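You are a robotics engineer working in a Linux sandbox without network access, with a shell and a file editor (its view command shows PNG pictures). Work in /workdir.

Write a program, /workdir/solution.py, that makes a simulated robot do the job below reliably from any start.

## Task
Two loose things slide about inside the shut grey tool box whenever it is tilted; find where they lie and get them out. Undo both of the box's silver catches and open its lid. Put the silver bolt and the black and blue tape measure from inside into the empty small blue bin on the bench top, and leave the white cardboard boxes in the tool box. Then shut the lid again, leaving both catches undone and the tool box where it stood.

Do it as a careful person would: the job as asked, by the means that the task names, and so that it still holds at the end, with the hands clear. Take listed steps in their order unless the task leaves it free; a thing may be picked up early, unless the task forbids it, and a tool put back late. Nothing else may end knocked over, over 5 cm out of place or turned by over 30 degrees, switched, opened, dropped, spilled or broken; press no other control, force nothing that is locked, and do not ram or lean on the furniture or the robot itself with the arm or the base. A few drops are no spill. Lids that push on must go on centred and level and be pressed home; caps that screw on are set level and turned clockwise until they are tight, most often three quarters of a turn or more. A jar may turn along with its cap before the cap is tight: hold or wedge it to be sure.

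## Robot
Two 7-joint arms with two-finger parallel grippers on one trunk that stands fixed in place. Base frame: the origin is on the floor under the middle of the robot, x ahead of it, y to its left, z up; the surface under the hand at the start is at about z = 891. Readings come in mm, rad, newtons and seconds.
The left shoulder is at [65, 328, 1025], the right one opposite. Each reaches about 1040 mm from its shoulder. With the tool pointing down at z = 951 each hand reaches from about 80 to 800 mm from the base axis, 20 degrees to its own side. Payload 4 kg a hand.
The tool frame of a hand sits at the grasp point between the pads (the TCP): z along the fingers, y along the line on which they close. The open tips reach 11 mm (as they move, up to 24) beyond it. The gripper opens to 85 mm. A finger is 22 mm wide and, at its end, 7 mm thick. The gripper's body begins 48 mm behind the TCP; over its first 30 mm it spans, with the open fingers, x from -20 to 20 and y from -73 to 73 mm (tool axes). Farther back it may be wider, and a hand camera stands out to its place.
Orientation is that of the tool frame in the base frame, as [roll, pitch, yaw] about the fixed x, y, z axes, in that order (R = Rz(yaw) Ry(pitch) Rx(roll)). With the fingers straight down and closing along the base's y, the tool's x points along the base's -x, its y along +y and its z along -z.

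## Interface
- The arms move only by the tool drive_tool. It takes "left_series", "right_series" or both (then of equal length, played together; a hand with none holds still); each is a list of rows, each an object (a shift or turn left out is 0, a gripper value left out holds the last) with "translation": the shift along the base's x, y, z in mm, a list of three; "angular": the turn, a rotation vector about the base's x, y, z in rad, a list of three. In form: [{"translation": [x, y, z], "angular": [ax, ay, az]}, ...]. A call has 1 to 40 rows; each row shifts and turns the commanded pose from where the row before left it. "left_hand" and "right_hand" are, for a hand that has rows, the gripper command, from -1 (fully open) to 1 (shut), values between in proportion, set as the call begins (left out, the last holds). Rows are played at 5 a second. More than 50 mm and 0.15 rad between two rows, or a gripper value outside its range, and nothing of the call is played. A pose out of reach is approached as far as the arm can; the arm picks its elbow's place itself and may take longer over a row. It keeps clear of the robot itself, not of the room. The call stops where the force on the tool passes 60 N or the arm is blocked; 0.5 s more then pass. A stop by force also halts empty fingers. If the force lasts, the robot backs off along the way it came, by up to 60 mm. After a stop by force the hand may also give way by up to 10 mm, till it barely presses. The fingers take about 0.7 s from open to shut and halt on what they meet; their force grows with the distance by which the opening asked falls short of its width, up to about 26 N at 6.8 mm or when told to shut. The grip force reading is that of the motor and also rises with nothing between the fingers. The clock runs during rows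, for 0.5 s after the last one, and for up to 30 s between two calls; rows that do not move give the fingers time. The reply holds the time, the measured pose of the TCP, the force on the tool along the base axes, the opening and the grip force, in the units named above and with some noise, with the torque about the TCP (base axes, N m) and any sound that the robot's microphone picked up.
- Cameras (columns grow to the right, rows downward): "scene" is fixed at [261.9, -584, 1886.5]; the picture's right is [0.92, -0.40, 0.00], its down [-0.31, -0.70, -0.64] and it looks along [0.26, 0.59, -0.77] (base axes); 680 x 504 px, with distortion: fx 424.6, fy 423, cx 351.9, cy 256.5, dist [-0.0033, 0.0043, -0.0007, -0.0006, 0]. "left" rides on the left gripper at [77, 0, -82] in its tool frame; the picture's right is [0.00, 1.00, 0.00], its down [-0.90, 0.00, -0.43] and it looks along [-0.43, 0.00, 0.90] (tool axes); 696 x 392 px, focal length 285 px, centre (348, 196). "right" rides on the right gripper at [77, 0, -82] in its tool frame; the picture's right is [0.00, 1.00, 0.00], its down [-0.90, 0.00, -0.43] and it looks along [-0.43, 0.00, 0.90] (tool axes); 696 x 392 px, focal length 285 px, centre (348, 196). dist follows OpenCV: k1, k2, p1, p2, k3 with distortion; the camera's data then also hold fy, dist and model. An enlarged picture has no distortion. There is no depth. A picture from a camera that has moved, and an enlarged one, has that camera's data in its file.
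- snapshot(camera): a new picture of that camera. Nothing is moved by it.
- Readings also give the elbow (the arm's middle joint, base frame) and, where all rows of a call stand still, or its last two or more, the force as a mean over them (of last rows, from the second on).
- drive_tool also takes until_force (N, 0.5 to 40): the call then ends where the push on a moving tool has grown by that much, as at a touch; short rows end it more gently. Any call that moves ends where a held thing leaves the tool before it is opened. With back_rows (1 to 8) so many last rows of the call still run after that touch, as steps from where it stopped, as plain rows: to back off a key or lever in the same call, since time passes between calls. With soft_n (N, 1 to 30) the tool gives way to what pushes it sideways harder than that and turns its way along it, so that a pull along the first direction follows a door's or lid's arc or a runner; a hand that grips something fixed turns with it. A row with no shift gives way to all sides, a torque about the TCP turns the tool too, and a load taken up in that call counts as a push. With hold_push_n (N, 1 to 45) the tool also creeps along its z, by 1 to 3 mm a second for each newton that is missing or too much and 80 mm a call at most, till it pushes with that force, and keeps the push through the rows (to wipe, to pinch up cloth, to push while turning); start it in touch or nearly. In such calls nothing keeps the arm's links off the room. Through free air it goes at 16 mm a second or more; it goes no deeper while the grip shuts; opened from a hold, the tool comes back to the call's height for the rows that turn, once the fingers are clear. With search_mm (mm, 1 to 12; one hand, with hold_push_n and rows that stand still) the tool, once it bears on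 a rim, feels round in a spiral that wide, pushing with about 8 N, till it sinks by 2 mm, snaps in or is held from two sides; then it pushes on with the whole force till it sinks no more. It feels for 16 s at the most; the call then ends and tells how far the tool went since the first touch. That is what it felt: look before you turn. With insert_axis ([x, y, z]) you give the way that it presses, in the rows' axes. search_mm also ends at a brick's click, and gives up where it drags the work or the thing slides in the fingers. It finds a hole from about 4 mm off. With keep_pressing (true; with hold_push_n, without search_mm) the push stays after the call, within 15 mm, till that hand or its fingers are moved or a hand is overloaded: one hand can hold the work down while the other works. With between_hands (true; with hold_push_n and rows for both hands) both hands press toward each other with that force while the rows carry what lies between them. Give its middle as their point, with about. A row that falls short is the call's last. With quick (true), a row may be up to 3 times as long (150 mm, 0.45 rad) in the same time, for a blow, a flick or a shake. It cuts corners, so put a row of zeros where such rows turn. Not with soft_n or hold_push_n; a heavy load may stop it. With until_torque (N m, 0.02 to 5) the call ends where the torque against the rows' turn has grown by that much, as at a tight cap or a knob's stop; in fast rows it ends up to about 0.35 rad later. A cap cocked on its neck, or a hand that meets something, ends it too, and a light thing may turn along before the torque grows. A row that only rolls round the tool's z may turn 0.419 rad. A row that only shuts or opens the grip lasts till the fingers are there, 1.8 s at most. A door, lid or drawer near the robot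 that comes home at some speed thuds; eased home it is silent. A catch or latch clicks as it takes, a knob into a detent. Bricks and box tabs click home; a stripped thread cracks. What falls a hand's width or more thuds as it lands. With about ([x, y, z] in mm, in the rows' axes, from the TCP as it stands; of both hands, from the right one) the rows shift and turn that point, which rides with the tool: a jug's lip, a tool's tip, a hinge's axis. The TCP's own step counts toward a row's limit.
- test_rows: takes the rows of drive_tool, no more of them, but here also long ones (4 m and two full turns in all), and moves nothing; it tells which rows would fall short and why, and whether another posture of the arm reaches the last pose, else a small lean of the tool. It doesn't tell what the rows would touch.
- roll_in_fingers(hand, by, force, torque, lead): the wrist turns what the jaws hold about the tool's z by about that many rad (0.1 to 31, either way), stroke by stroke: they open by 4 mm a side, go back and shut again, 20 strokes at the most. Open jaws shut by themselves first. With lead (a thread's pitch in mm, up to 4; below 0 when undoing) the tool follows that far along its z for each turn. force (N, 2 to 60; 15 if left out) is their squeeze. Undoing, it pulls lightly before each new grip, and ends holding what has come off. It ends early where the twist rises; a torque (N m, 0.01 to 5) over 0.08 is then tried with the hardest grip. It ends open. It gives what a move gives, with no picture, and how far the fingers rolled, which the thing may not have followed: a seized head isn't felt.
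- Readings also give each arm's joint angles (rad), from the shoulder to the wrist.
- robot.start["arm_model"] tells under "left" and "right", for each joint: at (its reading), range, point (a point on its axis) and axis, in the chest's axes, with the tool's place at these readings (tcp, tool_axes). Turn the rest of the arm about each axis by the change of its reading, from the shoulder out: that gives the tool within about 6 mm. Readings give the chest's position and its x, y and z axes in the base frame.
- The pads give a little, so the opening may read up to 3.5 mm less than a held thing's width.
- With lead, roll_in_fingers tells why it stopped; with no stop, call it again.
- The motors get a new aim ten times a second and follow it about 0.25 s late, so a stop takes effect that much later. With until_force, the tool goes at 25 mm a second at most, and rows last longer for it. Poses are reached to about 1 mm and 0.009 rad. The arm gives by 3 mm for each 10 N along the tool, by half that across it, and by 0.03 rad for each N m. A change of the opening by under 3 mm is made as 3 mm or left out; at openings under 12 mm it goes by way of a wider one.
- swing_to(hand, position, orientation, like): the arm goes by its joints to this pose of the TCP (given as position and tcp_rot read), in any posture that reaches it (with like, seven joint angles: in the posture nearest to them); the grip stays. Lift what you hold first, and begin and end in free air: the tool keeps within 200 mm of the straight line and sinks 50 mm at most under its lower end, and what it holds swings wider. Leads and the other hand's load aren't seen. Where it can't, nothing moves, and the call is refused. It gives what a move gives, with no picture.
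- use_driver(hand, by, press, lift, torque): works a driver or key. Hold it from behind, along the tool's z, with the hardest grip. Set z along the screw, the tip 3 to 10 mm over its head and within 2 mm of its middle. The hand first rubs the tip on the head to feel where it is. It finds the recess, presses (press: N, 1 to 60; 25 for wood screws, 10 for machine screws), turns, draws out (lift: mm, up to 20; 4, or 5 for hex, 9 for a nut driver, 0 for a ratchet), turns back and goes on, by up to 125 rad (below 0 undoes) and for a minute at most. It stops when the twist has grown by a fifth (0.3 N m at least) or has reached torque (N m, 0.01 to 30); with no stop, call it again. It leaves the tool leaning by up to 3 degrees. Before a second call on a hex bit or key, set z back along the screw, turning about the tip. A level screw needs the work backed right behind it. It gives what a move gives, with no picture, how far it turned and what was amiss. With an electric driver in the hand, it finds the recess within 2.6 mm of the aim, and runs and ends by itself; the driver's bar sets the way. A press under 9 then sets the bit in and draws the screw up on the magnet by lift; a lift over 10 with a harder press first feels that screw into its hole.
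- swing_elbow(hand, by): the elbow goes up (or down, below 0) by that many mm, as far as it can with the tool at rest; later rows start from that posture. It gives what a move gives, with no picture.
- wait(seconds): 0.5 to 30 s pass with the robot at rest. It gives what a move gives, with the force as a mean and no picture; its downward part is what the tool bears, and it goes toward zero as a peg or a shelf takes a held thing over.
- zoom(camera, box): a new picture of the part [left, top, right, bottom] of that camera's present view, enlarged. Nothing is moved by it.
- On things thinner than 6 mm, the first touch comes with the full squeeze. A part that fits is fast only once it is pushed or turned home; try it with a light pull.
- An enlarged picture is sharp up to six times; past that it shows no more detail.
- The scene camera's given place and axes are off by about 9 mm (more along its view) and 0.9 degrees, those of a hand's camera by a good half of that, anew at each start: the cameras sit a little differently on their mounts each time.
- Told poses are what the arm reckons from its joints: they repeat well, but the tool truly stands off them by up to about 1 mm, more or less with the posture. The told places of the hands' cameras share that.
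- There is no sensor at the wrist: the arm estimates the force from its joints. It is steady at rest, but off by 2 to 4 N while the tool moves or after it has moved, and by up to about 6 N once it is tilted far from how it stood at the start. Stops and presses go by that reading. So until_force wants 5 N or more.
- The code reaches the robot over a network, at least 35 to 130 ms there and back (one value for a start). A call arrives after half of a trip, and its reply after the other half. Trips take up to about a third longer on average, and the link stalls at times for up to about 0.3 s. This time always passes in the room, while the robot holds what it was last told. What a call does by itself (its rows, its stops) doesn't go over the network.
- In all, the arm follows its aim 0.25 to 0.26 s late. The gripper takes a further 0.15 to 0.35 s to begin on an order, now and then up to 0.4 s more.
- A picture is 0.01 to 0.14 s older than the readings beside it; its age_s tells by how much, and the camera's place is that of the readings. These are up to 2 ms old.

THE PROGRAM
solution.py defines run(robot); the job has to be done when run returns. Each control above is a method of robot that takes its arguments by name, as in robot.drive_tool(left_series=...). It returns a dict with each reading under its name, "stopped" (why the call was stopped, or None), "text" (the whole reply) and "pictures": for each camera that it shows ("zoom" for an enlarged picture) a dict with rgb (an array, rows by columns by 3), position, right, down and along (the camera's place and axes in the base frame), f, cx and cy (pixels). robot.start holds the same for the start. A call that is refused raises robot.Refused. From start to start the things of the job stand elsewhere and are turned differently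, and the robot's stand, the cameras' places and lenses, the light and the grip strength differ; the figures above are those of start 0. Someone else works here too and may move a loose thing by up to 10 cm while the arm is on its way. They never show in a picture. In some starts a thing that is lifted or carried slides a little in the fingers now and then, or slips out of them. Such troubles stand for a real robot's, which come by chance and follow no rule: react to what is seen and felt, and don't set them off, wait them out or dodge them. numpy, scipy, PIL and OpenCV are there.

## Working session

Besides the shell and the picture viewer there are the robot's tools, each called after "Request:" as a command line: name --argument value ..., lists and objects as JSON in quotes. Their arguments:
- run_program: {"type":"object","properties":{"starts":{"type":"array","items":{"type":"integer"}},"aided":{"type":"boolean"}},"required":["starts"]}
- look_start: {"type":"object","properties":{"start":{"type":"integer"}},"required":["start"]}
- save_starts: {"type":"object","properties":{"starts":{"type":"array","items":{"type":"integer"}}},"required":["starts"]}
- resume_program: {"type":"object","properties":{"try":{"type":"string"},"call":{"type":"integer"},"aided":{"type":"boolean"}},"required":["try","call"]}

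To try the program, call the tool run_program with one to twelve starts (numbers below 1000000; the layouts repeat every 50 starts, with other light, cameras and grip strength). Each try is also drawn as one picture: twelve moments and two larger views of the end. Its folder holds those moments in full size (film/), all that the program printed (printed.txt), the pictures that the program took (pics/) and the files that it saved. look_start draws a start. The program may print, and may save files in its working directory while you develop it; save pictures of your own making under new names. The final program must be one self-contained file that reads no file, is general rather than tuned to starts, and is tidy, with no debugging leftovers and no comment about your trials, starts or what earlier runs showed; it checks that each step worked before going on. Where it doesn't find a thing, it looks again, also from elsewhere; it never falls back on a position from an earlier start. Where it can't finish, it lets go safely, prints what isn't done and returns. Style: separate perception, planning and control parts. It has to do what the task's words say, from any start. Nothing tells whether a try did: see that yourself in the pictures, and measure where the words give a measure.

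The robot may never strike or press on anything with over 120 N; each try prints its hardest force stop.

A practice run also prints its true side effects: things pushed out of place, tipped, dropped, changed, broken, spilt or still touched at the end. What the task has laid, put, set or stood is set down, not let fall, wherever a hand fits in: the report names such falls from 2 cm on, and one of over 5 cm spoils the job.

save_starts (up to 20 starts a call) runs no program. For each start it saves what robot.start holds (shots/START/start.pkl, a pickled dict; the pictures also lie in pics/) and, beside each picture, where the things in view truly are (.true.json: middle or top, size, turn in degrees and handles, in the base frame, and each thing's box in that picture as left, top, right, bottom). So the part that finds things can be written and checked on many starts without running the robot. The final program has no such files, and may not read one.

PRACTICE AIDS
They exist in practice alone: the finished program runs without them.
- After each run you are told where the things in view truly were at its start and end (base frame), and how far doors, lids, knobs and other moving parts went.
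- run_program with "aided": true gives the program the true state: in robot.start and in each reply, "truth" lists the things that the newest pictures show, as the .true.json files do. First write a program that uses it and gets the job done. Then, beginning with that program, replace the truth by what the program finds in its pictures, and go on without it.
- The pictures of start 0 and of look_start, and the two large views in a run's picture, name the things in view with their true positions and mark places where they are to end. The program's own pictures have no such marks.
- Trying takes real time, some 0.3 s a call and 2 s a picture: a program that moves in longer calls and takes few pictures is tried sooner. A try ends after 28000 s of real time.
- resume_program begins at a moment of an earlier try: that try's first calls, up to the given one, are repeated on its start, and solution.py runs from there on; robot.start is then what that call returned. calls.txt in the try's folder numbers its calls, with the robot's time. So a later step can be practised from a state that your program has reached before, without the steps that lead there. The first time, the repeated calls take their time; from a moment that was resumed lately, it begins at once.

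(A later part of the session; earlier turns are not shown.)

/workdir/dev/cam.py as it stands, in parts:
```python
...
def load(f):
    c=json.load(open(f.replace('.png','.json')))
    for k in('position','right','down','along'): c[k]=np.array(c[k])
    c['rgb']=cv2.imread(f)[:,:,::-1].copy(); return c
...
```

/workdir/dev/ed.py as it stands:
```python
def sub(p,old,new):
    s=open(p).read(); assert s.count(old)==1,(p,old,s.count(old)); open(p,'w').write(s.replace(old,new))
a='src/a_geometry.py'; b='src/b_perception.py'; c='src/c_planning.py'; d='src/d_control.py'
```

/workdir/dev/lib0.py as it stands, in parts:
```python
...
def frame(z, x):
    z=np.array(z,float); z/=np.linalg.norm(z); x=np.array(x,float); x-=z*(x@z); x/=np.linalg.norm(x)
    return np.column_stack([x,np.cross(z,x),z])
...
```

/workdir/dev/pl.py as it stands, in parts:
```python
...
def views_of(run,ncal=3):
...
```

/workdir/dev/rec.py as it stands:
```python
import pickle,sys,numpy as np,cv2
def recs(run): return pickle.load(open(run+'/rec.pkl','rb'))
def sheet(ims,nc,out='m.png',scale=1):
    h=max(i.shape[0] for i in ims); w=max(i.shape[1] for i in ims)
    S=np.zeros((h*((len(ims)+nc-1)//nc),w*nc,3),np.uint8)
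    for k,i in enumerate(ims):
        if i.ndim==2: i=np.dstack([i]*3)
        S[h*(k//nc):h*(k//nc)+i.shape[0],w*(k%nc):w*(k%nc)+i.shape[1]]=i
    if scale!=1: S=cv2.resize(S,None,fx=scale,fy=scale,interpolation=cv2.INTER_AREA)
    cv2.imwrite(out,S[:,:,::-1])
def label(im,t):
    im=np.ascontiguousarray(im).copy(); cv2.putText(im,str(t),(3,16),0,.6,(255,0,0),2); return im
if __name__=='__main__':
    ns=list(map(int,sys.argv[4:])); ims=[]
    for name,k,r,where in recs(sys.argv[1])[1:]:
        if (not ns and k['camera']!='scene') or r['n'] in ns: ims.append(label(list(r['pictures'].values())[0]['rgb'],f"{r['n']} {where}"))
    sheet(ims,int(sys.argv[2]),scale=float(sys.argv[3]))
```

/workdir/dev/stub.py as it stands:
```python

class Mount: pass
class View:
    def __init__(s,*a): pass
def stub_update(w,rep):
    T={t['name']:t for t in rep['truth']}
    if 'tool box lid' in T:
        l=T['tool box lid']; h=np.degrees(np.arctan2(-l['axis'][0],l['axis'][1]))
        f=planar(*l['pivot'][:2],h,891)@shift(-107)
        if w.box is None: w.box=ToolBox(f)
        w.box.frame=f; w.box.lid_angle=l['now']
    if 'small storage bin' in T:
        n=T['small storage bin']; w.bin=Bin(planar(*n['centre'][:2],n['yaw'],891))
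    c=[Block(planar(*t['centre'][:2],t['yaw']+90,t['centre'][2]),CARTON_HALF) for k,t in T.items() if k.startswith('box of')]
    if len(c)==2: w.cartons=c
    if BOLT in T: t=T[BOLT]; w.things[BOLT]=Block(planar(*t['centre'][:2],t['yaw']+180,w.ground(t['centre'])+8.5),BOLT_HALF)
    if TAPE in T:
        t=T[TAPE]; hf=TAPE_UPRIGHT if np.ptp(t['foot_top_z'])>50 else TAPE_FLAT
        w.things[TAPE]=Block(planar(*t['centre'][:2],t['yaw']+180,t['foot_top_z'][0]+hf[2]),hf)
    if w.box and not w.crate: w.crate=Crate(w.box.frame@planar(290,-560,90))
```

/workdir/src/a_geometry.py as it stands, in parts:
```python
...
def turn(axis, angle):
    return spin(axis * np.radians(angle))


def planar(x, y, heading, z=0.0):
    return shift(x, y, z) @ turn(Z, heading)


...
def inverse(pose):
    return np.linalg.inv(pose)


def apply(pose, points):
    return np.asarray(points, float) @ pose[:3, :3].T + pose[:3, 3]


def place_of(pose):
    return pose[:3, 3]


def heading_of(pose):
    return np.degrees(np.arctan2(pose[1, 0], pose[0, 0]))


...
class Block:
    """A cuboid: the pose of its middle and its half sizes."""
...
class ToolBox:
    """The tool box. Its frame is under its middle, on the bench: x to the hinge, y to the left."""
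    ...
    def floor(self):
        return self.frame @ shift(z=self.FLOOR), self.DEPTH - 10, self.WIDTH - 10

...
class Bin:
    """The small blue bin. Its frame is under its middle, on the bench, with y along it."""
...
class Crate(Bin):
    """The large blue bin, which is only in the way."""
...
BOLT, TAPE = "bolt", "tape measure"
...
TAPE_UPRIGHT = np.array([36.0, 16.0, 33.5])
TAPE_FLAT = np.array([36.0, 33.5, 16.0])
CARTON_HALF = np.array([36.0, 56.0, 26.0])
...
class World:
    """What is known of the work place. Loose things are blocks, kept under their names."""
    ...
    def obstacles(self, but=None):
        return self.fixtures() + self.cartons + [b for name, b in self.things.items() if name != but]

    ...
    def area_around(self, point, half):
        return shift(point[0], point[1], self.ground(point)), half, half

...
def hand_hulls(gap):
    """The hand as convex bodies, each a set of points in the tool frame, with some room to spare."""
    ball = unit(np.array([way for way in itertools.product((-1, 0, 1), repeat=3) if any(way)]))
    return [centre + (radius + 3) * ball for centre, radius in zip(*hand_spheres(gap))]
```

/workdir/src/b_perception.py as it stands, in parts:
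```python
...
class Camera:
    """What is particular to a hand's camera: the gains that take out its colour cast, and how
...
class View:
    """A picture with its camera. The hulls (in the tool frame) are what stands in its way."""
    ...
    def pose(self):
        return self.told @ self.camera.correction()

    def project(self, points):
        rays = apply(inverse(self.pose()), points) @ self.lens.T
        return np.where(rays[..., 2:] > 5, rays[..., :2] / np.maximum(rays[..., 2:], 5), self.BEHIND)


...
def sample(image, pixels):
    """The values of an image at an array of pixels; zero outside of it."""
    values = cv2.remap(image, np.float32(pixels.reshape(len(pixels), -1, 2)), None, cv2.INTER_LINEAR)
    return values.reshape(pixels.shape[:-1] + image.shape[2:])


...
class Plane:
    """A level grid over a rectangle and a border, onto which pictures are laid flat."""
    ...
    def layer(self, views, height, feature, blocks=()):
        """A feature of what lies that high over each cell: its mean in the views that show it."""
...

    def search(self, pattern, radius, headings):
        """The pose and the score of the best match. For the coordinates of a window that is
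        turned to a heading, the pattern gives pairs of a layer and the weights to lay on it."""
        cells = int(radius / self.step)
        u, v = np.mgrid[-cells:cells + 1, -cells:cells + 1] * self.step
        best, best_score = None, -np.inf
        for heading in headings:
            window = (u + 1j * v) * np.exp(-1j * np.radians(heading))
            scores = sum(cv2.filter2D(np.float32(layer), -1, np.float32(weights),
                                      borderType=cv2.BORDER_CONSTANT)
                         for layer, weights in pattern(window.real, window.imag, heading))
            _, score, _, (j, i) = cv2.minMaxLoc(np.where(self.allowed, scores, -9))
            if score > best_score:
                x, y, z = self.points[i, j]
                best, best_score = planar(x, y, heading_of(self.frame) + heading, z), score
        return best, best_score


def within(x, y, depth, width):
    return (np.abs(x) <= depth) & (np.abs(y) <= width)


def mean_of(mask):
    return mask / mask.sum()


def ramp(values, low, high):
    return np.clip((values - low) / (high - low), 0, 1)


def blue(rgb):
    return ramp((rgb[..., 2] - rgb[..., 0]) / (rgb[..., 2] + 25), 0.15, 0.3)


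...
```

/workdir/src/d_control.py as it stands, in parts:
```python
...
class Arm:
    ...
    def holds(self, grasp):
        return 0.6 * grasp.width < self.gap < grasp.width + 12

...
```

View /workdir/m.png

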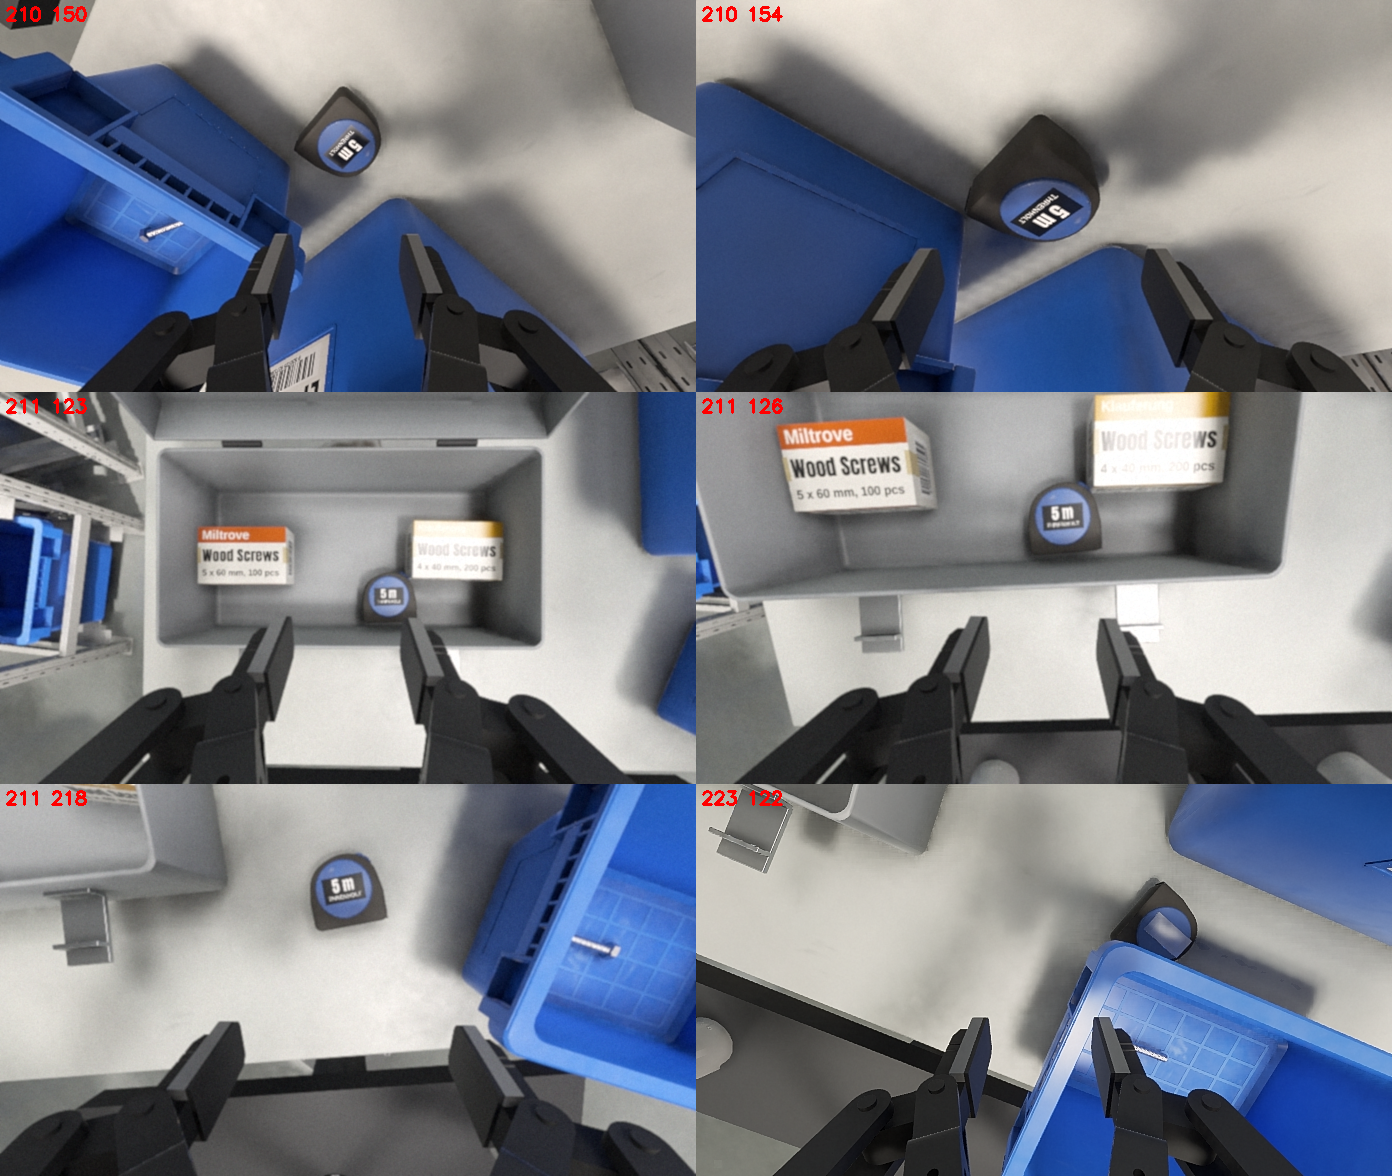

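```bash
cd /workdir && export OMP_NUM_THREADS=1 OPENBLAS_NUM_THREADS=1 && sed -n '/def stub_update/,$p' dev/stub.py && python3 - <<'E'
exec(open('dev/pl.py').read())
ims=[]
for run,ns in (('018_start210',(150,154)),('018_start211',(126,218,227)),('018_start217',(120,)),('018_start215',(97,)),('018_start221',(102,105,109,120,139,160))):
    V,_=views_of('runs/'+run)
    for v in V:
        if v.n in ns:
            t=[t for t in v.r['truth'] if t['name']=='tape measure']
            if not t: continue
            t=t[0]; print(v.n,t, place_of(v.pose()).round())
            if t['size'][2]<40:
                P=Plane(planar(*t['centre'][:2],t['yaw'],t['foot_top_z'][1]-3),50,50,0,1/3)
                im=sample(np.float32(v.r['pictures'][v.cam]['rgb'])*v.camera.gains,v.project(P.points)).clip(0,255)
                im=(255*(im/255)**.7).astype(np.uint8); im[::30,::3]=255; im[::3,::30]=255
            else:
                u,w=v.project(np.array(t['centre'])); s=285*55/np.linalg.norm(place_of(v.pose())-t['centre'])
                im=cv2.resize(cv2.getRectSubPix(v.r['pictures'][v.cam]['rgb'],(int(2*s),int(2*s)),(float(u),float(w))),(300,300),interpolation=cv2.INTER_CUBIC)
                im=(255*(im/255)**.7).astype(np.uint8)
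            ims.append(label(im,v.n))
sheet(ims,4)
E
```

```text
def stub_update(w,rep):
    T={t['name']:t for t in rep['truth']}
    if 'tool box lid' in T:
        l=T['tool box lid']; h=np.degrees(np.arctan2(-l['axis'][0],l['axis'][1]))
        f=planar(*l['pivot'][:2],h,891)@shift(-107)
        if w.box is None: w.box=ToolBox(f)
        w.box.frame=f; w.box.lid_angle=l['now']
    if 'small storage bin' in T:
        n=T['small storage bin']; w.bin=Bin(planar(*n['centre'][:2],n['yaw'],891))
    c=[Block(planar(*t['centre'][:2],t['yaw']+90,t['centre'][2]),CARTON_HALF) for k,t in T.items() if k.startswith('box of')]
    if len(c)==2: w.cartons=c
    if BOLT in T: t=T[BOLT]; w.things[BOLT]=Block(planar(*t['centre'][:2],t['yaw']+180,w.ground(t['centre'])+8.5),BOLT_HALF)
    if TAPE in T:
        t=T[TAPE]; hf=TAPE_UPRIGHT if np.ptp(t['foot_top_z'])>50 else TAPE_FLAT
        w.things[TAPE]=Block(planar(*t['centre'][:2],t['yaw']+180,t['foot_top_z'][0]+hf[2]),hf)
    if w.box and not w.crate: w.crate=Crate(w.box.frame@planar(290,-560,90))
150 {'name': 'tape measure', 'centre': [517.0, -211.0, 907.0], 'size': [72.0, 32.0, 67.0], 'yaw': -86.0, 'tilt': 90, 'foot_top_z': [891.0, 923.0]} [ 435. -127. 1164.]
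154 {'name': 'tape measure', 'centre': [517.0, -211.0, 907.0], 'size': [72.0, 32.0, 67.0], 'yaw': -86.0, 'tilt': 90, 'foot_top_z': [891.0, 923.0]} [ 427. -121. 1035.]
126 {'name': 'tape measure', 'centre': [548.0, 193.0, 911.0], 'size': [72.0, 32.0, 67.0], 'yaw': -88.0, 'tilt': 90, 'foot_top_z': [895.0, 927.0]} [ 539.  208. 1209.]
218 {'name': 'tape measure', 'centre': [486.0, -71.0, 907.0], 'size': [72.0, 32.0, 67.0], 'yaw': -84.0, 'tilt': 90, 'foot_top_z': [891.0, 923.0]} [ 455.  -75. 1204.]
227 {'name': 'tape measure', 'centre': [486.0, -71.0, 907.0], 'size': [72.0, 32.0, 67.0], 'yaw': -84.0, 'tilt': 90, 'foot_top_z': [891.0, 923.0]} [ 504.  -85. 1084.]
120 {'name': 'tape measure', 'centre': [374.0, -146.0, 911.0], 'size': [72.0, 32.0, 67.0], 'yaw': 120.0, 'tilt': 90, 'foot_top_z': [895.0, 927.0]} [ 384. -153. 1201.]
97 {'name': 'tape measure', 'centre': [598.0, 93.0, 929.0], 'size': [72.0, 32.0, 67.0], 'yaw': 86.0, 'tilt': 103, 'foot_top_z': [886.0, 972.0]} [ 605.  257. 1283.]
102 {'name': 'tape measure', 'centre': [599.0, 192.0, 928.0], 'size': [72.0, 32.0, 67.0], 'yaw': -90.0, 'tilt': 1, 'foot_top_z': [895.0, 962.0]} [ 562.  146. 1303.]
105 {'name': 'tape measure', 'centre': [599.0, 192.0, 928.0], 'size': [72.0, 32.0, 67.0], 'yaw': -90.0, 'tilt': 1, 'foot_top_z': [895.0, 962.0]} [ 596.  193. 1207.]
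109 {'name': 'tape measure', 'centre': [599.0, 192.0, 928.0], 'size': [72.0, 32.0, 67.0], 'yaw': -90.0, 'tilt': 1, 'foot_top_z': [895.0, 962.0]} [ 596.  147. 1104.]
120 {'name': 'tape measure', 'centre': [544.0, -137.0, 924.0], 'size': [72.0, 32.0, 67.0], 'yaw': -82.0, 'tilt': 1, 'foot_top_z': [891.0, 958.0]} [ 502. -103. 1203.]
139 {'name': 'tape measure', 'centre': [584.0, -171.0, 924.0], 'size': [72.0, 32.0, 67.0], 'yaw': -47.0, 'tilt': 1, 'foot_top_z': [891.0, 958.0]} [ 524. -224. 1304.]
160 {'name': 'tape measure', 'centre': [429.0, -347.0, 928.0], 'size': [72.0, 32.0, 67.0], 'yaw': -80.0, 'tilt': 1, 'foot_top_z': [895.0, 962.0]} [ 413. -293. 1201.]
```

View /workdir/m.png

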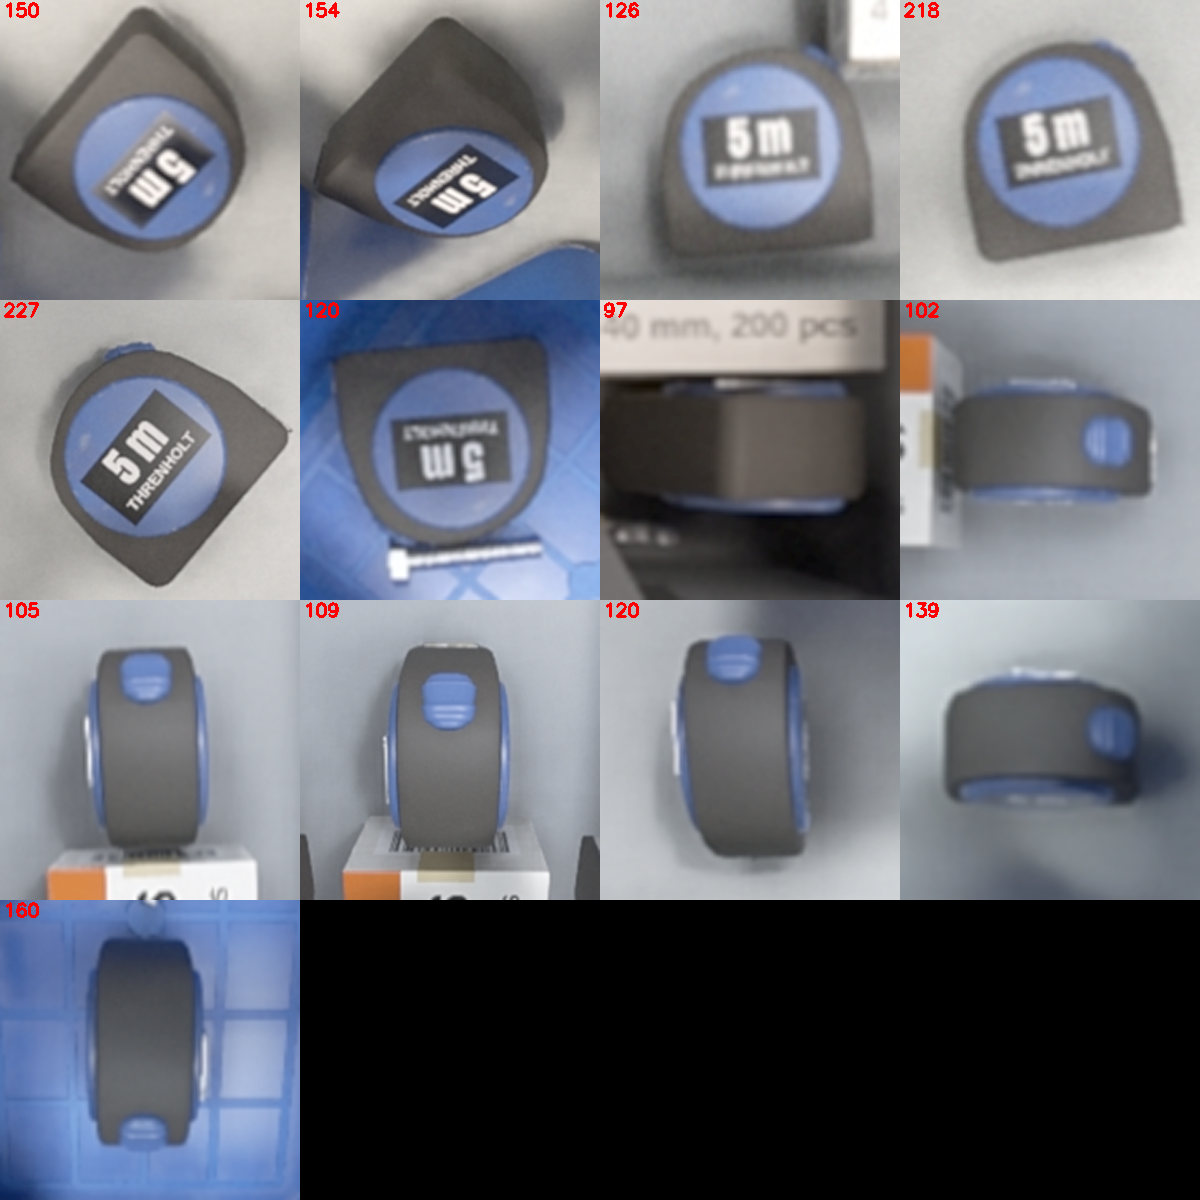

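```bash
cd /workdir && export OMP_NUM_THREADS=1 OPENBLAS_NUM_THREADS=1 && python3 - <<'E'
exec(open('dev/pl.py').read())
ims=[]
for run,ns in (('018_start211',(218,227)),('018_start217',(120,)),('018_start223',(125,))):
    V,_=views_of('runs/'+run)
    for v in V:
        if v.n in ns:
            t=[t for t in v.r['truth'] if t['name']=='tape measure']
            if not t: print('none',v.n); continue
            t=t[0]
            P=Plane(planar(*t['centre'][:2],t['yaw']-90,t['foot_top_z'][1]-4),50,50,0,1/5)
            im=sample(np.float32(v.r['pictures'][v.cam]['rgb'])*v.camera.gains,v.project(P.points)).clip(0,255)
            im=(255*(im/255)**.7).astype(np.uint8); im[::50,::3]=(255,255,0); im[::3,::50]=(255,255,0)
            ims.append(label(im,v.n))
sheet(ims,2)
E
```

```text
(no output)
```

View /workdir/m.png

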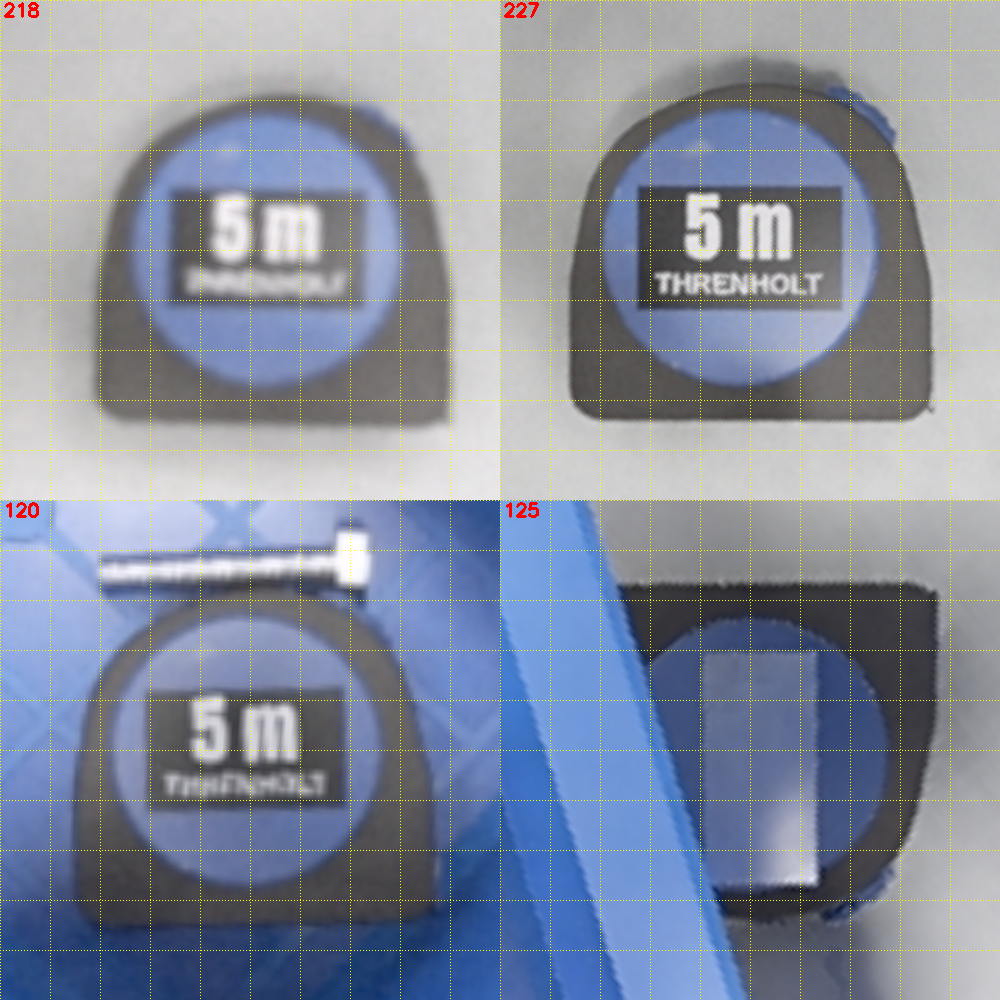

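```bash
cd /workdir && export OMP_NUM_THREADS=1 OPENBLAS_NUM_THREADS=1 && cat > dev/mk_set.py <<'E'
exec(open('dev/pl.py').read())
# cases: (run, n, where, picture, gap, camera error, gains, tool, truth list, frames)
out=[]
for run in sorted(sum([glob.glob(f'runs/{p}*') for p in sys.argv[2:]],[])):
    V,cams=views_of(run); seen=[]
    for v in V:
        if not any(s in v.where for s in ('look_for','take_stock','pick_up')) or 'truth' not in v.r: continue
        key=np.r_[place_of(v.pose()),100*v.pose()[:3,0],np.concatenate([place_of(t.pose) for t in v.w.things.values()])]
        if any(len(k)==len(key) and np.abs(k-key).max()<12 for k in seen): continue
        seen.append(key)
        out.append(dict(run=run[5:],n=v.n,where=v.where,pic=v.r['pictures'][v.cam],gap=v.r[v.cam+'_finger_gap'],cam=dict(v.camera.__dict__),
          truth={t['name']:t for t in v.r['truth']},box=(v.w.box.frame,v.w.box.lid_angle),bin=v.w.bin.frame,cartons=[c.pose for c in v.w.cartons],things={k:(t.pose,t.half) for k,t in v.w.things.items()}))
pickle.dump(out,open(sys.argv[1],'wb')); print(len(out))
E
cat > dev/cases.py <<'E'
def load_case(c):
    cam=Camera.__new__(Camera); cam.__dict__.update(c['cam']); v=View(c['pic'],cam,hand_hulls(c['gap']))
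    w=World(); w.box=ToolBox(*c['box']); w.bin=Bin(c['bin']); w.crate=Crate(w.box.frame@planar(272,-570,90))
    w.cartons=[Block(p,CARTON_HALF) for p in c['cartons']]; w.things={k:Block(*t) for k,t in c['things'].items() if k in c['truth']}
    if 'take_stock' in c['where']: area=w.box.floor()
    else:
        P=v.pose(); d=v.tool[:3,:3]@apply(turn(Y,-14),(0,0,1)) if 'look_for' in c['where'] else v.tool[:3,2]
        o=place_of(P) if 'look_for' in c['where'] else place_of(v.tool)
        p=o+d*(905-o[2])/d[2]; area=w.area_around(p,115 if 'look_for' in c['where'] else 60)
    return v,w,area
E
time python3 dev/mk_set.py dev/set.pkl 015 016 018
```

```text
303
real	0m30.667s
user	0m27.563s
sys	0m2.932s
```

```bash
cd /workdir && export OMP_NUM_THREADS=1 OPENBLAS_NUM_THREADS=1 && cat > dev/t_tape.py <<'E'
exec(open('dev/pl.py').read()); exec(open('dev/cases.py').read()); cv2.setNumThreads(1)
def tape_parts(half):
    angles = np.linspace(0, np.pi, 11)
    arch = np.c_[np.cos(angles), 0 * angles, np.sin(angles)]
    profile = np.concatenate([arch * (36, 0, 39.5) - 6 * Z, [(-36, 0, -33.5), (36, 0, -33.5)]])
    disc = 27 * np.concatenate([arch, -arch])
    parts = [np.concatenate([profile - 13.5 * Y, profile + 13.5 * Y]), disc - 16 * Y, disc + 16 * Y]
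    return [apply(turn(X, 90 * (half[2] < half[1])), part) for part in parts]

def search_tape(view, area, blocks, avoid=None):
    plane, level, eye = Plane(*area, 55, 2.0), 30.0, place_of(view.pose())
    if avoid is not None: plane.allowed &= np.linalg.norm(plane.points[...,:2]-avoid[:2],axis=2)>75
    light, tint = plane.layer([view], level, lambda rgb: np.stack([rgb.max(axis=2), blue(rgb)]), blocks)
    seen = light > 0
    if not seen.any() or not plane.allowed.any(): return []
    dark = ramp(light / np.percentile(light[seen], 70), 0.9, 0.5) * seen
    black = np.maximum(dark, np.median(tint[seen]) * 0.6) * (1 - tint) * seen
    spots = plane.layer([view], level, dark_spots, blocks)
    near_blue = cv2.dilate(tint, np.ones((3, 3)))

    def pattern(x, _, heading):
        stance = planar(*near[:2], heading_of(plane.frame) + heading, near[2] + half[2])
        def cast(points):
            rays = apply(stance, points) - eye
            cells = (eye + rays * (near[2] + level - eye[2]) / rays[:, 2:] - near) @ plane.frame[:3, :3]
            contour = cv2.convexHull(np.int32(np.round(16 * (cells[:, 1::-1] / plane.step + len(x) // 2))))
            return cv2.fillConvexPoly(np.zeros(x.shape, np.float32), contour, 1, shift=4), cv2.arcLength(contour, True) / 16
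        parts = tape_parts(half)
        shape, length = cast(np.concatenate(parts))
        disc = min(parts[1:], key=lambda d: np.linalg.norm(apply(stance, d.mean(axis=0)) - eye))
        face = cast(disc)[0]
        ring = face - cv2.erode(face, np.ones((5, 5)))
        body = shape - face
        core = cv2.erode(body, np.ones((3, 3)))
        around = cv2.dilate(shape, np.ones((13, 13))) - shape
        return [(spots, shape / length), (black, 0.7 * (mean_of(body) - mean_of(around))), (near_blue, 0.7 * mean_of(ring)), (tint, -0.7 * mean_of(core))]

    out=[]
    for half, headings in ((TAPE_UPRIGHT, range(0, 180, 3)), (TAPE_FLAT, range(0, 360, 6))):
        near = np.r_[eye[:2], plane.frame[2, 3]]
        for stride in (4, 1):
            pose, score = plane.search(pattern, 90, headings[::stride])
            last, near = near, place_of(pose)
        i,j=np.unravel_index(np.linalg.norm(plane.points-near,axis=2).argmin(),seen.shape)
        keep,near=near,last
        terms=[cv2.filter2D(np.float32(l),-1,np.float32(w),borderType=cv2.BORDER_CONSTANT)[i,j] for l,w in pattern(np.zeros((91,91)),0,heading_of(pose)-heading_of(plane.frame))]
        out.append((score,pose,half[2],terms))
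    return out
def one(c):
    v,w,area=load_case(c); t=c['truth'].get(TAPE); blocks=w.obstacles(but=TAPE)
    p=np.array(t['centre']) if t else None
    inside=t is not None and within(*apply(inverse(area[0]),p)[:2],area[1],area[2])
    pos=search_tape(v,area,blocks) if inside else None
    neg=search_tape(v,area,blocks,p) if 'pick_up/look/' not in c['where'] else []
    return (c['run'],c['n'],c['where'],t,pos,neg)
if __name__=='__main__':
    import multiprocessing as mp
    C=pickle.load(open(sys.argv[1],'rb'))
    with mp.Pool(2) as P: R=P.map(one,C,4)
    pickle.dump(R,open('dev/tape_res.pkl','wb'))
E
cat > dev/t_tape_rep.py <<'E'
import pickle,sys,numpy as np
np.set_printoptions(precision=2,suppress=True,linewidth=200)
R=pickle.load(open('dev/tape_res.pkl','rb')); P=[];N=[]
for run,n,where,t,pos,neg in R:
    kind='close' if 'pick_up/look/' in where else 'stock' if 'take_stock' in where else 'look'
    if pos:
        flat=np.ptp(t['foot_top_z'])<50; s,pose,h,terms=max(pos,key=lambda o:o[0]); e=np.linalg.norm(pose[:2,3]-t['centre'][:2]); a=(np.degrees(np.arctan2(pose[1,0],pose[0,0]))-t['yaw']+90)%180-90
        P.append((s,run,n,kind,'flat' if flat else 'up',(h<20)==flat,round(e,1),round(a),round(abs(pos[0][0]-pos[1][0]),2),np.array(terms)))
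    if neg:
        s,pose,h,terms=max(neg,key=lambda o:o[0]); N.append((s,run,n,kind,h,pose[:2,3].round(),np.array(terms)))
P.sort(key=lambda p:p[0]); N.sort(key=lambda p:-p[0]); k=int(sys.argv[1])
print(len(P),'pos',np.percentile([p[0] for p in P],[0,2,10,50,90]),'err',np.percentile([p[6] for p in P],[50,90,98]),len(N),'neg',np.percentile([p[0] for p in N],[50,90,98,100]))
for p in P[:k]+[p for p in P[k:] if not p[5] or p[6]>6.5 or abs(p[7])>8]: print('%.2f'%p[0],*p[1:])
print()
for p in N[:k]: print('%.2f'%p[0],*p[1:])
E
time python3 dev/t_tape.py dev/set.pkl; python3 dev/t_tape_rep.py 10
```

```text
197 pos [0.73 1.   1.19 1.45 1.88] err [ 2.3   5.1  15.07] 222 neg [0.77 0.93 1.04 1.19]
0.73 018_start207 130 close up False 4.6 -23 0.04 [ 0.33  0.05  0.37 -0.01]
0.75 018_start215 109 look up True 58.1 22 0.12 [0.39 0.36 0.   0.  ]
0.82 018_start207 120 stock up True 5.1 1 0.12 [ 0.35  0.12  0.4  -0.04]
0.99 018_start215 78 stock up True 9.9 -12 0.18 [ 0.38  0.32  0.38 -0.09]
1.00 018_start215 100 look up True 5.6 4 0.19 [ 0.06  0.28  0.66 -0.  ]
1.02 018_start207 123 look up True 2.6 1 0.05 [ 0.44  0.11  0.57 -0.1 ]
1.02 016_start87 65 look up True 79.3 0 0.2 [ 0.53  0.49 -0.    0.  ]
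1.04 018_start210 126 stock up True 8.1 -12 0.06 [ 0.46  0.33  0.34 -0.09]
1.06 018_start215 86 close up True 3.2 9 0.05 [ 0.47  0.31  0.41 -0.12]
1.07 018_start207 109 close up True 3.3 3 0.09 [ 0.35  0.34  0.5  -0.11]
1.07 018_start215 97 stock up True 36.2 -2 0.32 [0.43 0.07 0.57 0.  ]
1.12 016_start89 133 close up True 13.5 0 0.07 [ 0.59  0.31  0.29 -0.07]
1.15 018_start223 125 look flat False 28.5 -50 0.21 [ 0.19  0.3   0.67 -0.01]
1.20 018_start211 112 close up True 2.3 -9 0.19 [ 0.59  0.31  0.43 -0.12]
1.31 018_start223 111 close up True 13.9 -3 0.33 [ 0.58  0.32  0.49 -0.08]
1.40 018_start210 241 close flat True 3.6 -70 0.68 [ 0.32  0.38  0.7  -0.  ]
1.45 015_start98 95 close up True 7.3 0 0.46 [ 0.64  0.32  0.6  -0.11]
1.75 018_start221 129 close up False 6.1 4 0.41 [ 0.83  0.26  0.67 -0.01]

1.19 018_start204 140 look 33.5 [ 363. -326.] [ 0.52 -0.01  0.7  -0.02]
1.17 018_start215 147 look 33.5 [ 444. -398.] [ 0.51 -0.    0.7  -0.04]
1.09 018_start207 78 look 33.5 [350. -83.] [ 0.65  0.44  0.   -0.01]
1.06 016_start112 113 look 33.5 [ 269. -485.] [ 0.42 -0.03  0.7  -0.04]
1.06 015_start120 149 look 33.5 [ 865. -349.] [ 0.37 -0.    0.7  -0.01]
1.01 016_start20 114 look 33.5 [ 806. -340.] [ 0.42 -0.    0.7  -0.11]
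1.01 018_start215 444 look 33.5 [ 191. -196.] [ 0.58  0.43  0.   -0.  ]
1.01 015_start87 86 look 33.5 [ 273. -548.] [ 0.35 -0.    0.7  -0.04]
1.00 018_start214 131 look 33.5 [ 479. -146.] [ 0.34 -0.    0.7  -0.04]
0.99 018_start207 99 look 33.5 [ 321. -372.] [ 0.33 -0.    0.67 -0.01]
real	4m45.530s
user	9m20.106s
sys	0m1.417s
```

```bash
cd /workdir && export OMP_NUM_THREADS=1 OPENBLAS_NUM_THREADS=1 && cat > dev/show_case.py <<'E'
exec(open('dev/pl.py').read()); exec(open('dev/cases.py').read())
C={(c['run'].split('start')[0][:3]+':'+c['run'].split('start')[1]+':'+str(c['n'])):c for c in pickle.load(open(sys.argv[1],'rb'))}
ims=[]
for key in sys.argv[3:]:
    c=C[':'.join(key.split(':')[:3])]; v,w,area=load_case(c); name=TAPE if sys.argv[2]=='tape' else BOLT
    p=np.array(c['truth'][name]['centre']) if key.count(':')==2 else np.array([*map(float,key.split(':')[3:]),900])
    P=Plane(*w.area_around(p,90),0,0.75); pts=P.points+(30 if name==TAPE else 7)*Z
    im=sample(v.rgb,v.project(pts)).clip(0,255); im=(255*(im/255)**.7)
    seen=P.layer([v],30 if name==TAPE else 7,lambda rgb:1+0*rgb[...,0],w.obstacles(but=name))>0
    im[cv2.morphologyEx(seen.astype(np.uint8),cv2.MORPH_GRADIENT,np.ones((2,2)))>0]=(255,255,0)
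    ims.append(label(im.astype(np.uint8),key[1:12]))
sheet(ims,5)
E
python3 dev/show_case.py dev/set.pkl tape 018:207:130 018:207:120 018:207:123 018:215:109 018:215:100 018:215:97 018:215:78 016:87:65 018:210:126 018:215:86 016:89:133 018:223:125 018:221:129 018:223:111 018:204:140:363:-326
```

```text
(no output)
```

View /workdir/m.png

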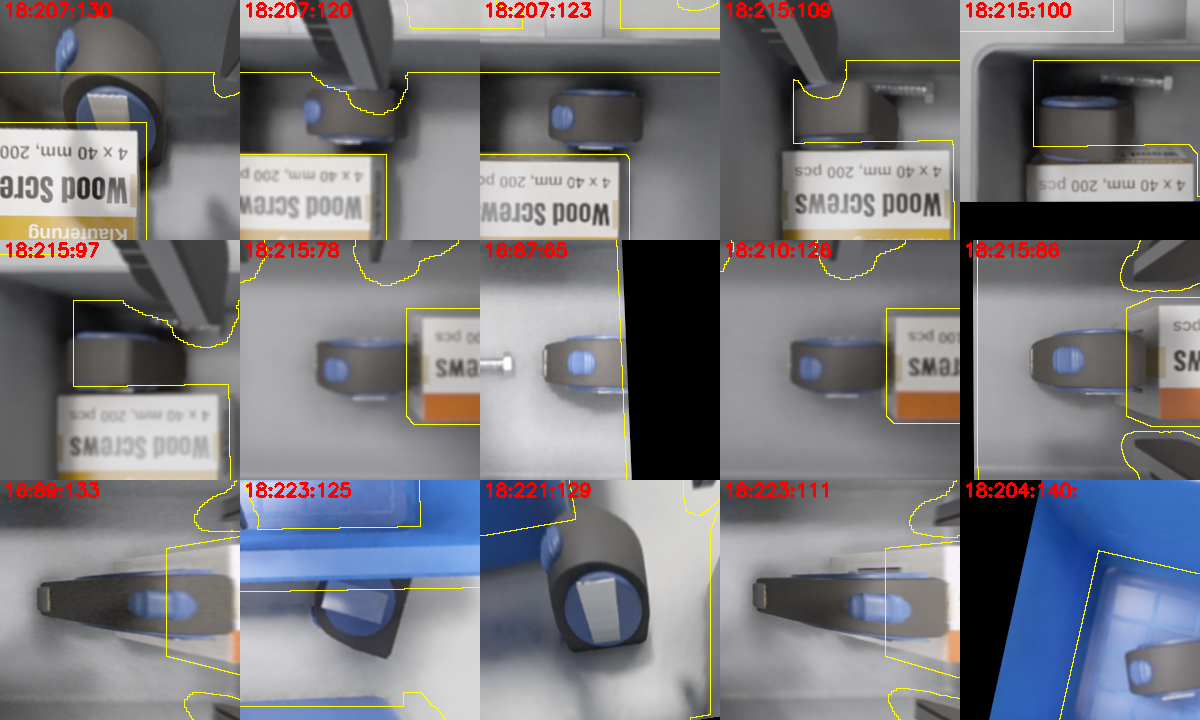

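```bash
cd /workdir && export OMP_NUM_THREADS=1 OPENBLAS_NUM_THREADS=1 && python3 - <<'E'
exec(open('dev/pl.py').read()); exec(open('dev/cases.py').read())
S={}
for c in pickle.load(open('dev/set.pkl','rb')):
    t=c['truth'].get(TAPE)
    if not t or t['tilt']>5 or 'look_for' not in c['where']: continue
    v,w,area=load_case(c); p=np.array(t['centre'])
    if np.linalg.norm((p-place_of(area[0]))[:2])>60: continue
    P=Plane(*area,55,2.0); L=P.layer([v],30,lambda rgb:np.moveaxis(rgb,2,0),w.obstacles(but=TAPE)); seen=L[0]>0
    f=lambda c:(c[0]-c[2])/(c[2]+25)
    top=sample(v.rgb,v.project(apply(planar(*p[:2],t['yaw'],p[2]),[[(x,y,31) for x in(-12,-8,-4,0) for y in(-4,0,4)]]))).mean(axis=(0,1))
    k='bin' if w.bin.holds(p) else 'box' if w.box.holds(p) else 'bench'
    g=f(L[:,seen]); S.setdefault(k,[]).append((f(top),np.median(g),f(top)-np.median(g),np.percentile(g,85)-np.median(g),top.max()/np.percentile(L.max(axis=0)[seen],70)))
for k,a in S.items(): print(k,len(a)); print(np.percentile(a,[0,10,50,90,100],axis=0).T*100)
E
```

```text
box 28
[[ 5.01  5.97  7.68  9.38  9.69]
 [-3.85 -3.17 -2.16 -1.3  -0.61]
 [ 8.21  8.98  9.87 11.16 11.54]
 [ 0.56  0.66  1.59  3.4   5.35]
 [28.18 38.3  49.17 54.93 59.72]]
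bench 12
[[ 2.23  2.43  5.09  5.98  6.44]
 [-3.48 -2.32  0.64  0.95  1.02]
 [ 3.07  3.44  4.85  5.67  5.94]
 [ 0.78  0.83  1.25  3.31  3.66]
 [27.61 29.79 39.25 43.54 49.28]]
bin 18
[[ -0.68   1.05   3.25   5.58   6.29]
 [-54.47 -53.53 -50.61 -47.08 -44.77]
 [ 46.88  49.3   54.08  56.65  60.07]
 [ 13.55  14.75  19.45  47.99  52.53]
 [ 26.75  31.35  42.79  48.07  48.36]]
```

```bash
cd /workdir && export OMP_NUM_THREADS=1 OPENBLAS_NUM_THREADS=1 && python3 - <<'E'
exec(open('dev/ed.py').read())
sub(b,'''    def search(self, pattern, radius, headings):
        """The pose and the score of the best match. For the coordinates of a window that is
        turned to a heading, the pattern gives pairs of a layer and the weights to lay on it."""''','''    def search(self, pattern, radius, headings, combine=sum):
        """The pose and the score of the best match. For the coordinates of a window that is
        turned to a heading, the pattern gives pairs of a layer and the weights to lay on it."""''')
sub(b,'''            scores = sum(cv2.filter2D(np.float32(layer), -1, np.float32(weights),
                                      borderType=cv2.BORDER_CONSTANT)
                         for layer, weights in pattern(window.real, window.imag, heading))''','''            scores = combine([cv2.filter2D(np.float32(layer), -1, np.float32(weights),
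                                           borderType=cv2.BORDER_CONSTANT)
                              for layer, weights in pattern(window.real, window.imag, heading)])''')
s=open('dev/t_tape.py').read()
i=s.index('    light, tint ='); j=s.index('    def pattern')
s=s[:i]+'''    light, tint, warm = plane.layer([view], level, lambda rgb: np.stack([rgb.max(axis=2), blue(rgb), (rgb[...,0]-rgb[...,2])/(rgb[...,2]+25)]), blocks)
    seen = light > 0
    if not seen.any() or not plane.allowed.any(): return []
    black = ramp(light / np.percentile(light[seen], 70), 0.9, 0.6) * ramp(warm - max(-0.04, np.median(warm[seen])), 0.01, 0.06) * seen
    spots = plane.layer([view], level, dark_spots)
    near_blue = cv2.dilate(tint, np.ones((5, 5)))

'''+s[j:]
s=s.replace("return [(spots, shape / length), (black, 0.7 * (mean_of(body) - mean_of(around))), (near_blue, 0.7 * mean_of(ring)), (tint, -0.7 * mean_of(core))]","return [(spots, shape / length), (black, mean_of(body) - 0.7*mean_of(around)), (near_blue, mean_of(ring))]")
i=s.index('    out=[]\n    for half'); j=s.index('        i,j=')
s=s[:i]+'''    out=[]
    jointly=lambda t: np.prod(np.clip(t,0.01,None),axis=0)**(1/3)
    for half, step in ((TAPE_UPRIGHT, 3), (TAPE_FLAT, 6)):
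        near = np.r_[eye[:2], plane.frame[2, 3]]; headings=np.arange(0,60,4)*step
        for stage in range(3):
            pose, score = plane.search(pattern, 90, headings, jointly)
            last, near = near, place_of(pose)
            if stage: headings=heading_of(pose)-heading_of(plane.frame)+np.arange(-3,4)*step
'''+s[j:]
open('dev/t_tape.py','w').write(s)
E
time python3 dev/t_tape.py dev/set.pkl; python3 dev/t_tape_rep.py 10
```

```text
197 pos [0.16 0.46 0.62 0.74 0.8 ] err [2.4 4.4 7.6] 222 neg [0.1  0.15 0.16 0.2 ]
0.16 018_start223 125 look flat False 13.5 85 0.01 [0.48 0.   0.86]
0.32 018_start215 109 look up True 9.2 7 0.1 [0.25 0.44 0.3 ]
0.45 018_start207 130 close up False 3.9 1 0.1 [0.45 0.35 0.59]
0.46 018_start223 122 look flat True 2.9 4 0.04 [0.62 0.21 0.75]
0.47 018_start217 120 look flat True 0.6 0 0.13 [0.7  0.14 0.99]
0.47 018_start215 97 stock up True 10.2 -5 0.16 [0.21 0.76 0.65]
0.49 018_start211 123 stock flat True 1.7 -1 0.11 [0.43 0.33 0.83]
0.50 018_start207 120 stock up True 5.1 1 0.19 [0.38 0.42 0.77]
0.50 018_start221 81 look up True 0.5 0 0.17 [0.43 0.29 0.99]
0.52 018_start210 146 look flat True 2.2 2 0.12 [0.64 0.26 0.81]
0.54 018_start215 100 look up True 7.5 4 0.22 [0.4  0.51 0.75]
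0.68 018_start210 241 close flat True 2.1 -34 0.36 [0.44 0.71 0.99]
0.72 018_start223 102 stock up True 7.6 0 0.42 [0.77 0.51 0.96]
0.73 018_start223 78 stock up True 7.1 0 0.4 [0.8  0.5  0.96]
0.73 018_start223 60 stock up True 7.6 0 0.4 [0.8  0.52 0.94]

0.20 018_start207 120 stock 33.5 [480.  29.] [0.45 0.21 0.08]
0.17 015_start89 119 look 33.5 [ 533. -374.] [ 0.5 -0.   1. ]
0.16 016_start20 114 look 33.5 [ 820. -324.] [0.42 0.   1.  ]
0.16 015_start87 86 look 33.5 [ 399. -320.] [0.41 0.   1.  ]
0.16 016_start142 84 look 33.5 [ 534. -246.] [0.41 0.   1.  ]
0.16 015_start120 149 look 33.5 [ 821. -339.] [0.4 0.  1. ]
0.16 015_start89 76 look 33.5 [ 363. -323.] [0.4 0.  1. ]
0.16 015_start89 113 look 33.5 [ 372. -329.] [0.4 0.  1. ]
0.16 018_start214 131 look 33.5 [ 473. -162.] [ 0.4 -0.   1. ]
0.16 016_start87 111 look 33.5 [ 275. -547.] [ 0.38 -0.01  1.  ]
real	1m56.523s
user	3m47.876s
sys	0m0.852s
```

```bash
cd /workdir && export OMP_NUM_THREADS=1 OPENBLAS_NUM_THREADS=1 && python3 - <<'E'
exec(open('dev/pl.py').read()); exec(open('dev/cases.py').read())
rows=[[],[],[]]
for c in pickle.load(open('dev/set.pkl','rb')):
    if (c['run'][-3:],c['n']) not in (('223',122),('223',125),('217',120),('211',123),('210',146),('221',81)): continue
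    t=c['truth'].get(TAPE); v,w,area=load_case(c); p=np.array(t['centre'])
    P=Plane(*area,55,2.0); L=P.layer([v],30,lambda rgb:np.moveaxis(rgb,2,0),w.obstacles(but=TAPE)); seen=L[0]>0
    light=L.max(axis=0); warm=(L[0]-L[2])/(L[2]+25)
    print(c['n'],np.median(warm[seen]).round(3))
    for r,im in zip(rows,(np.moveaxis(L,0,2),255*ramp(light/np.percentile(light[seen],70),.9,.6)*seen,255*ramp(warm,-.1,.1)*seen)): r.append(cv2.resize(im.clip(0,255).astype(np.uint8)[:170,:170],(220,220)))
sheet(sum(rows,[]),6)
E
```

```text
146 0.001
123 -0.02
120 -0.429
81 -0.041
122 -0.001
125 -0.025
```

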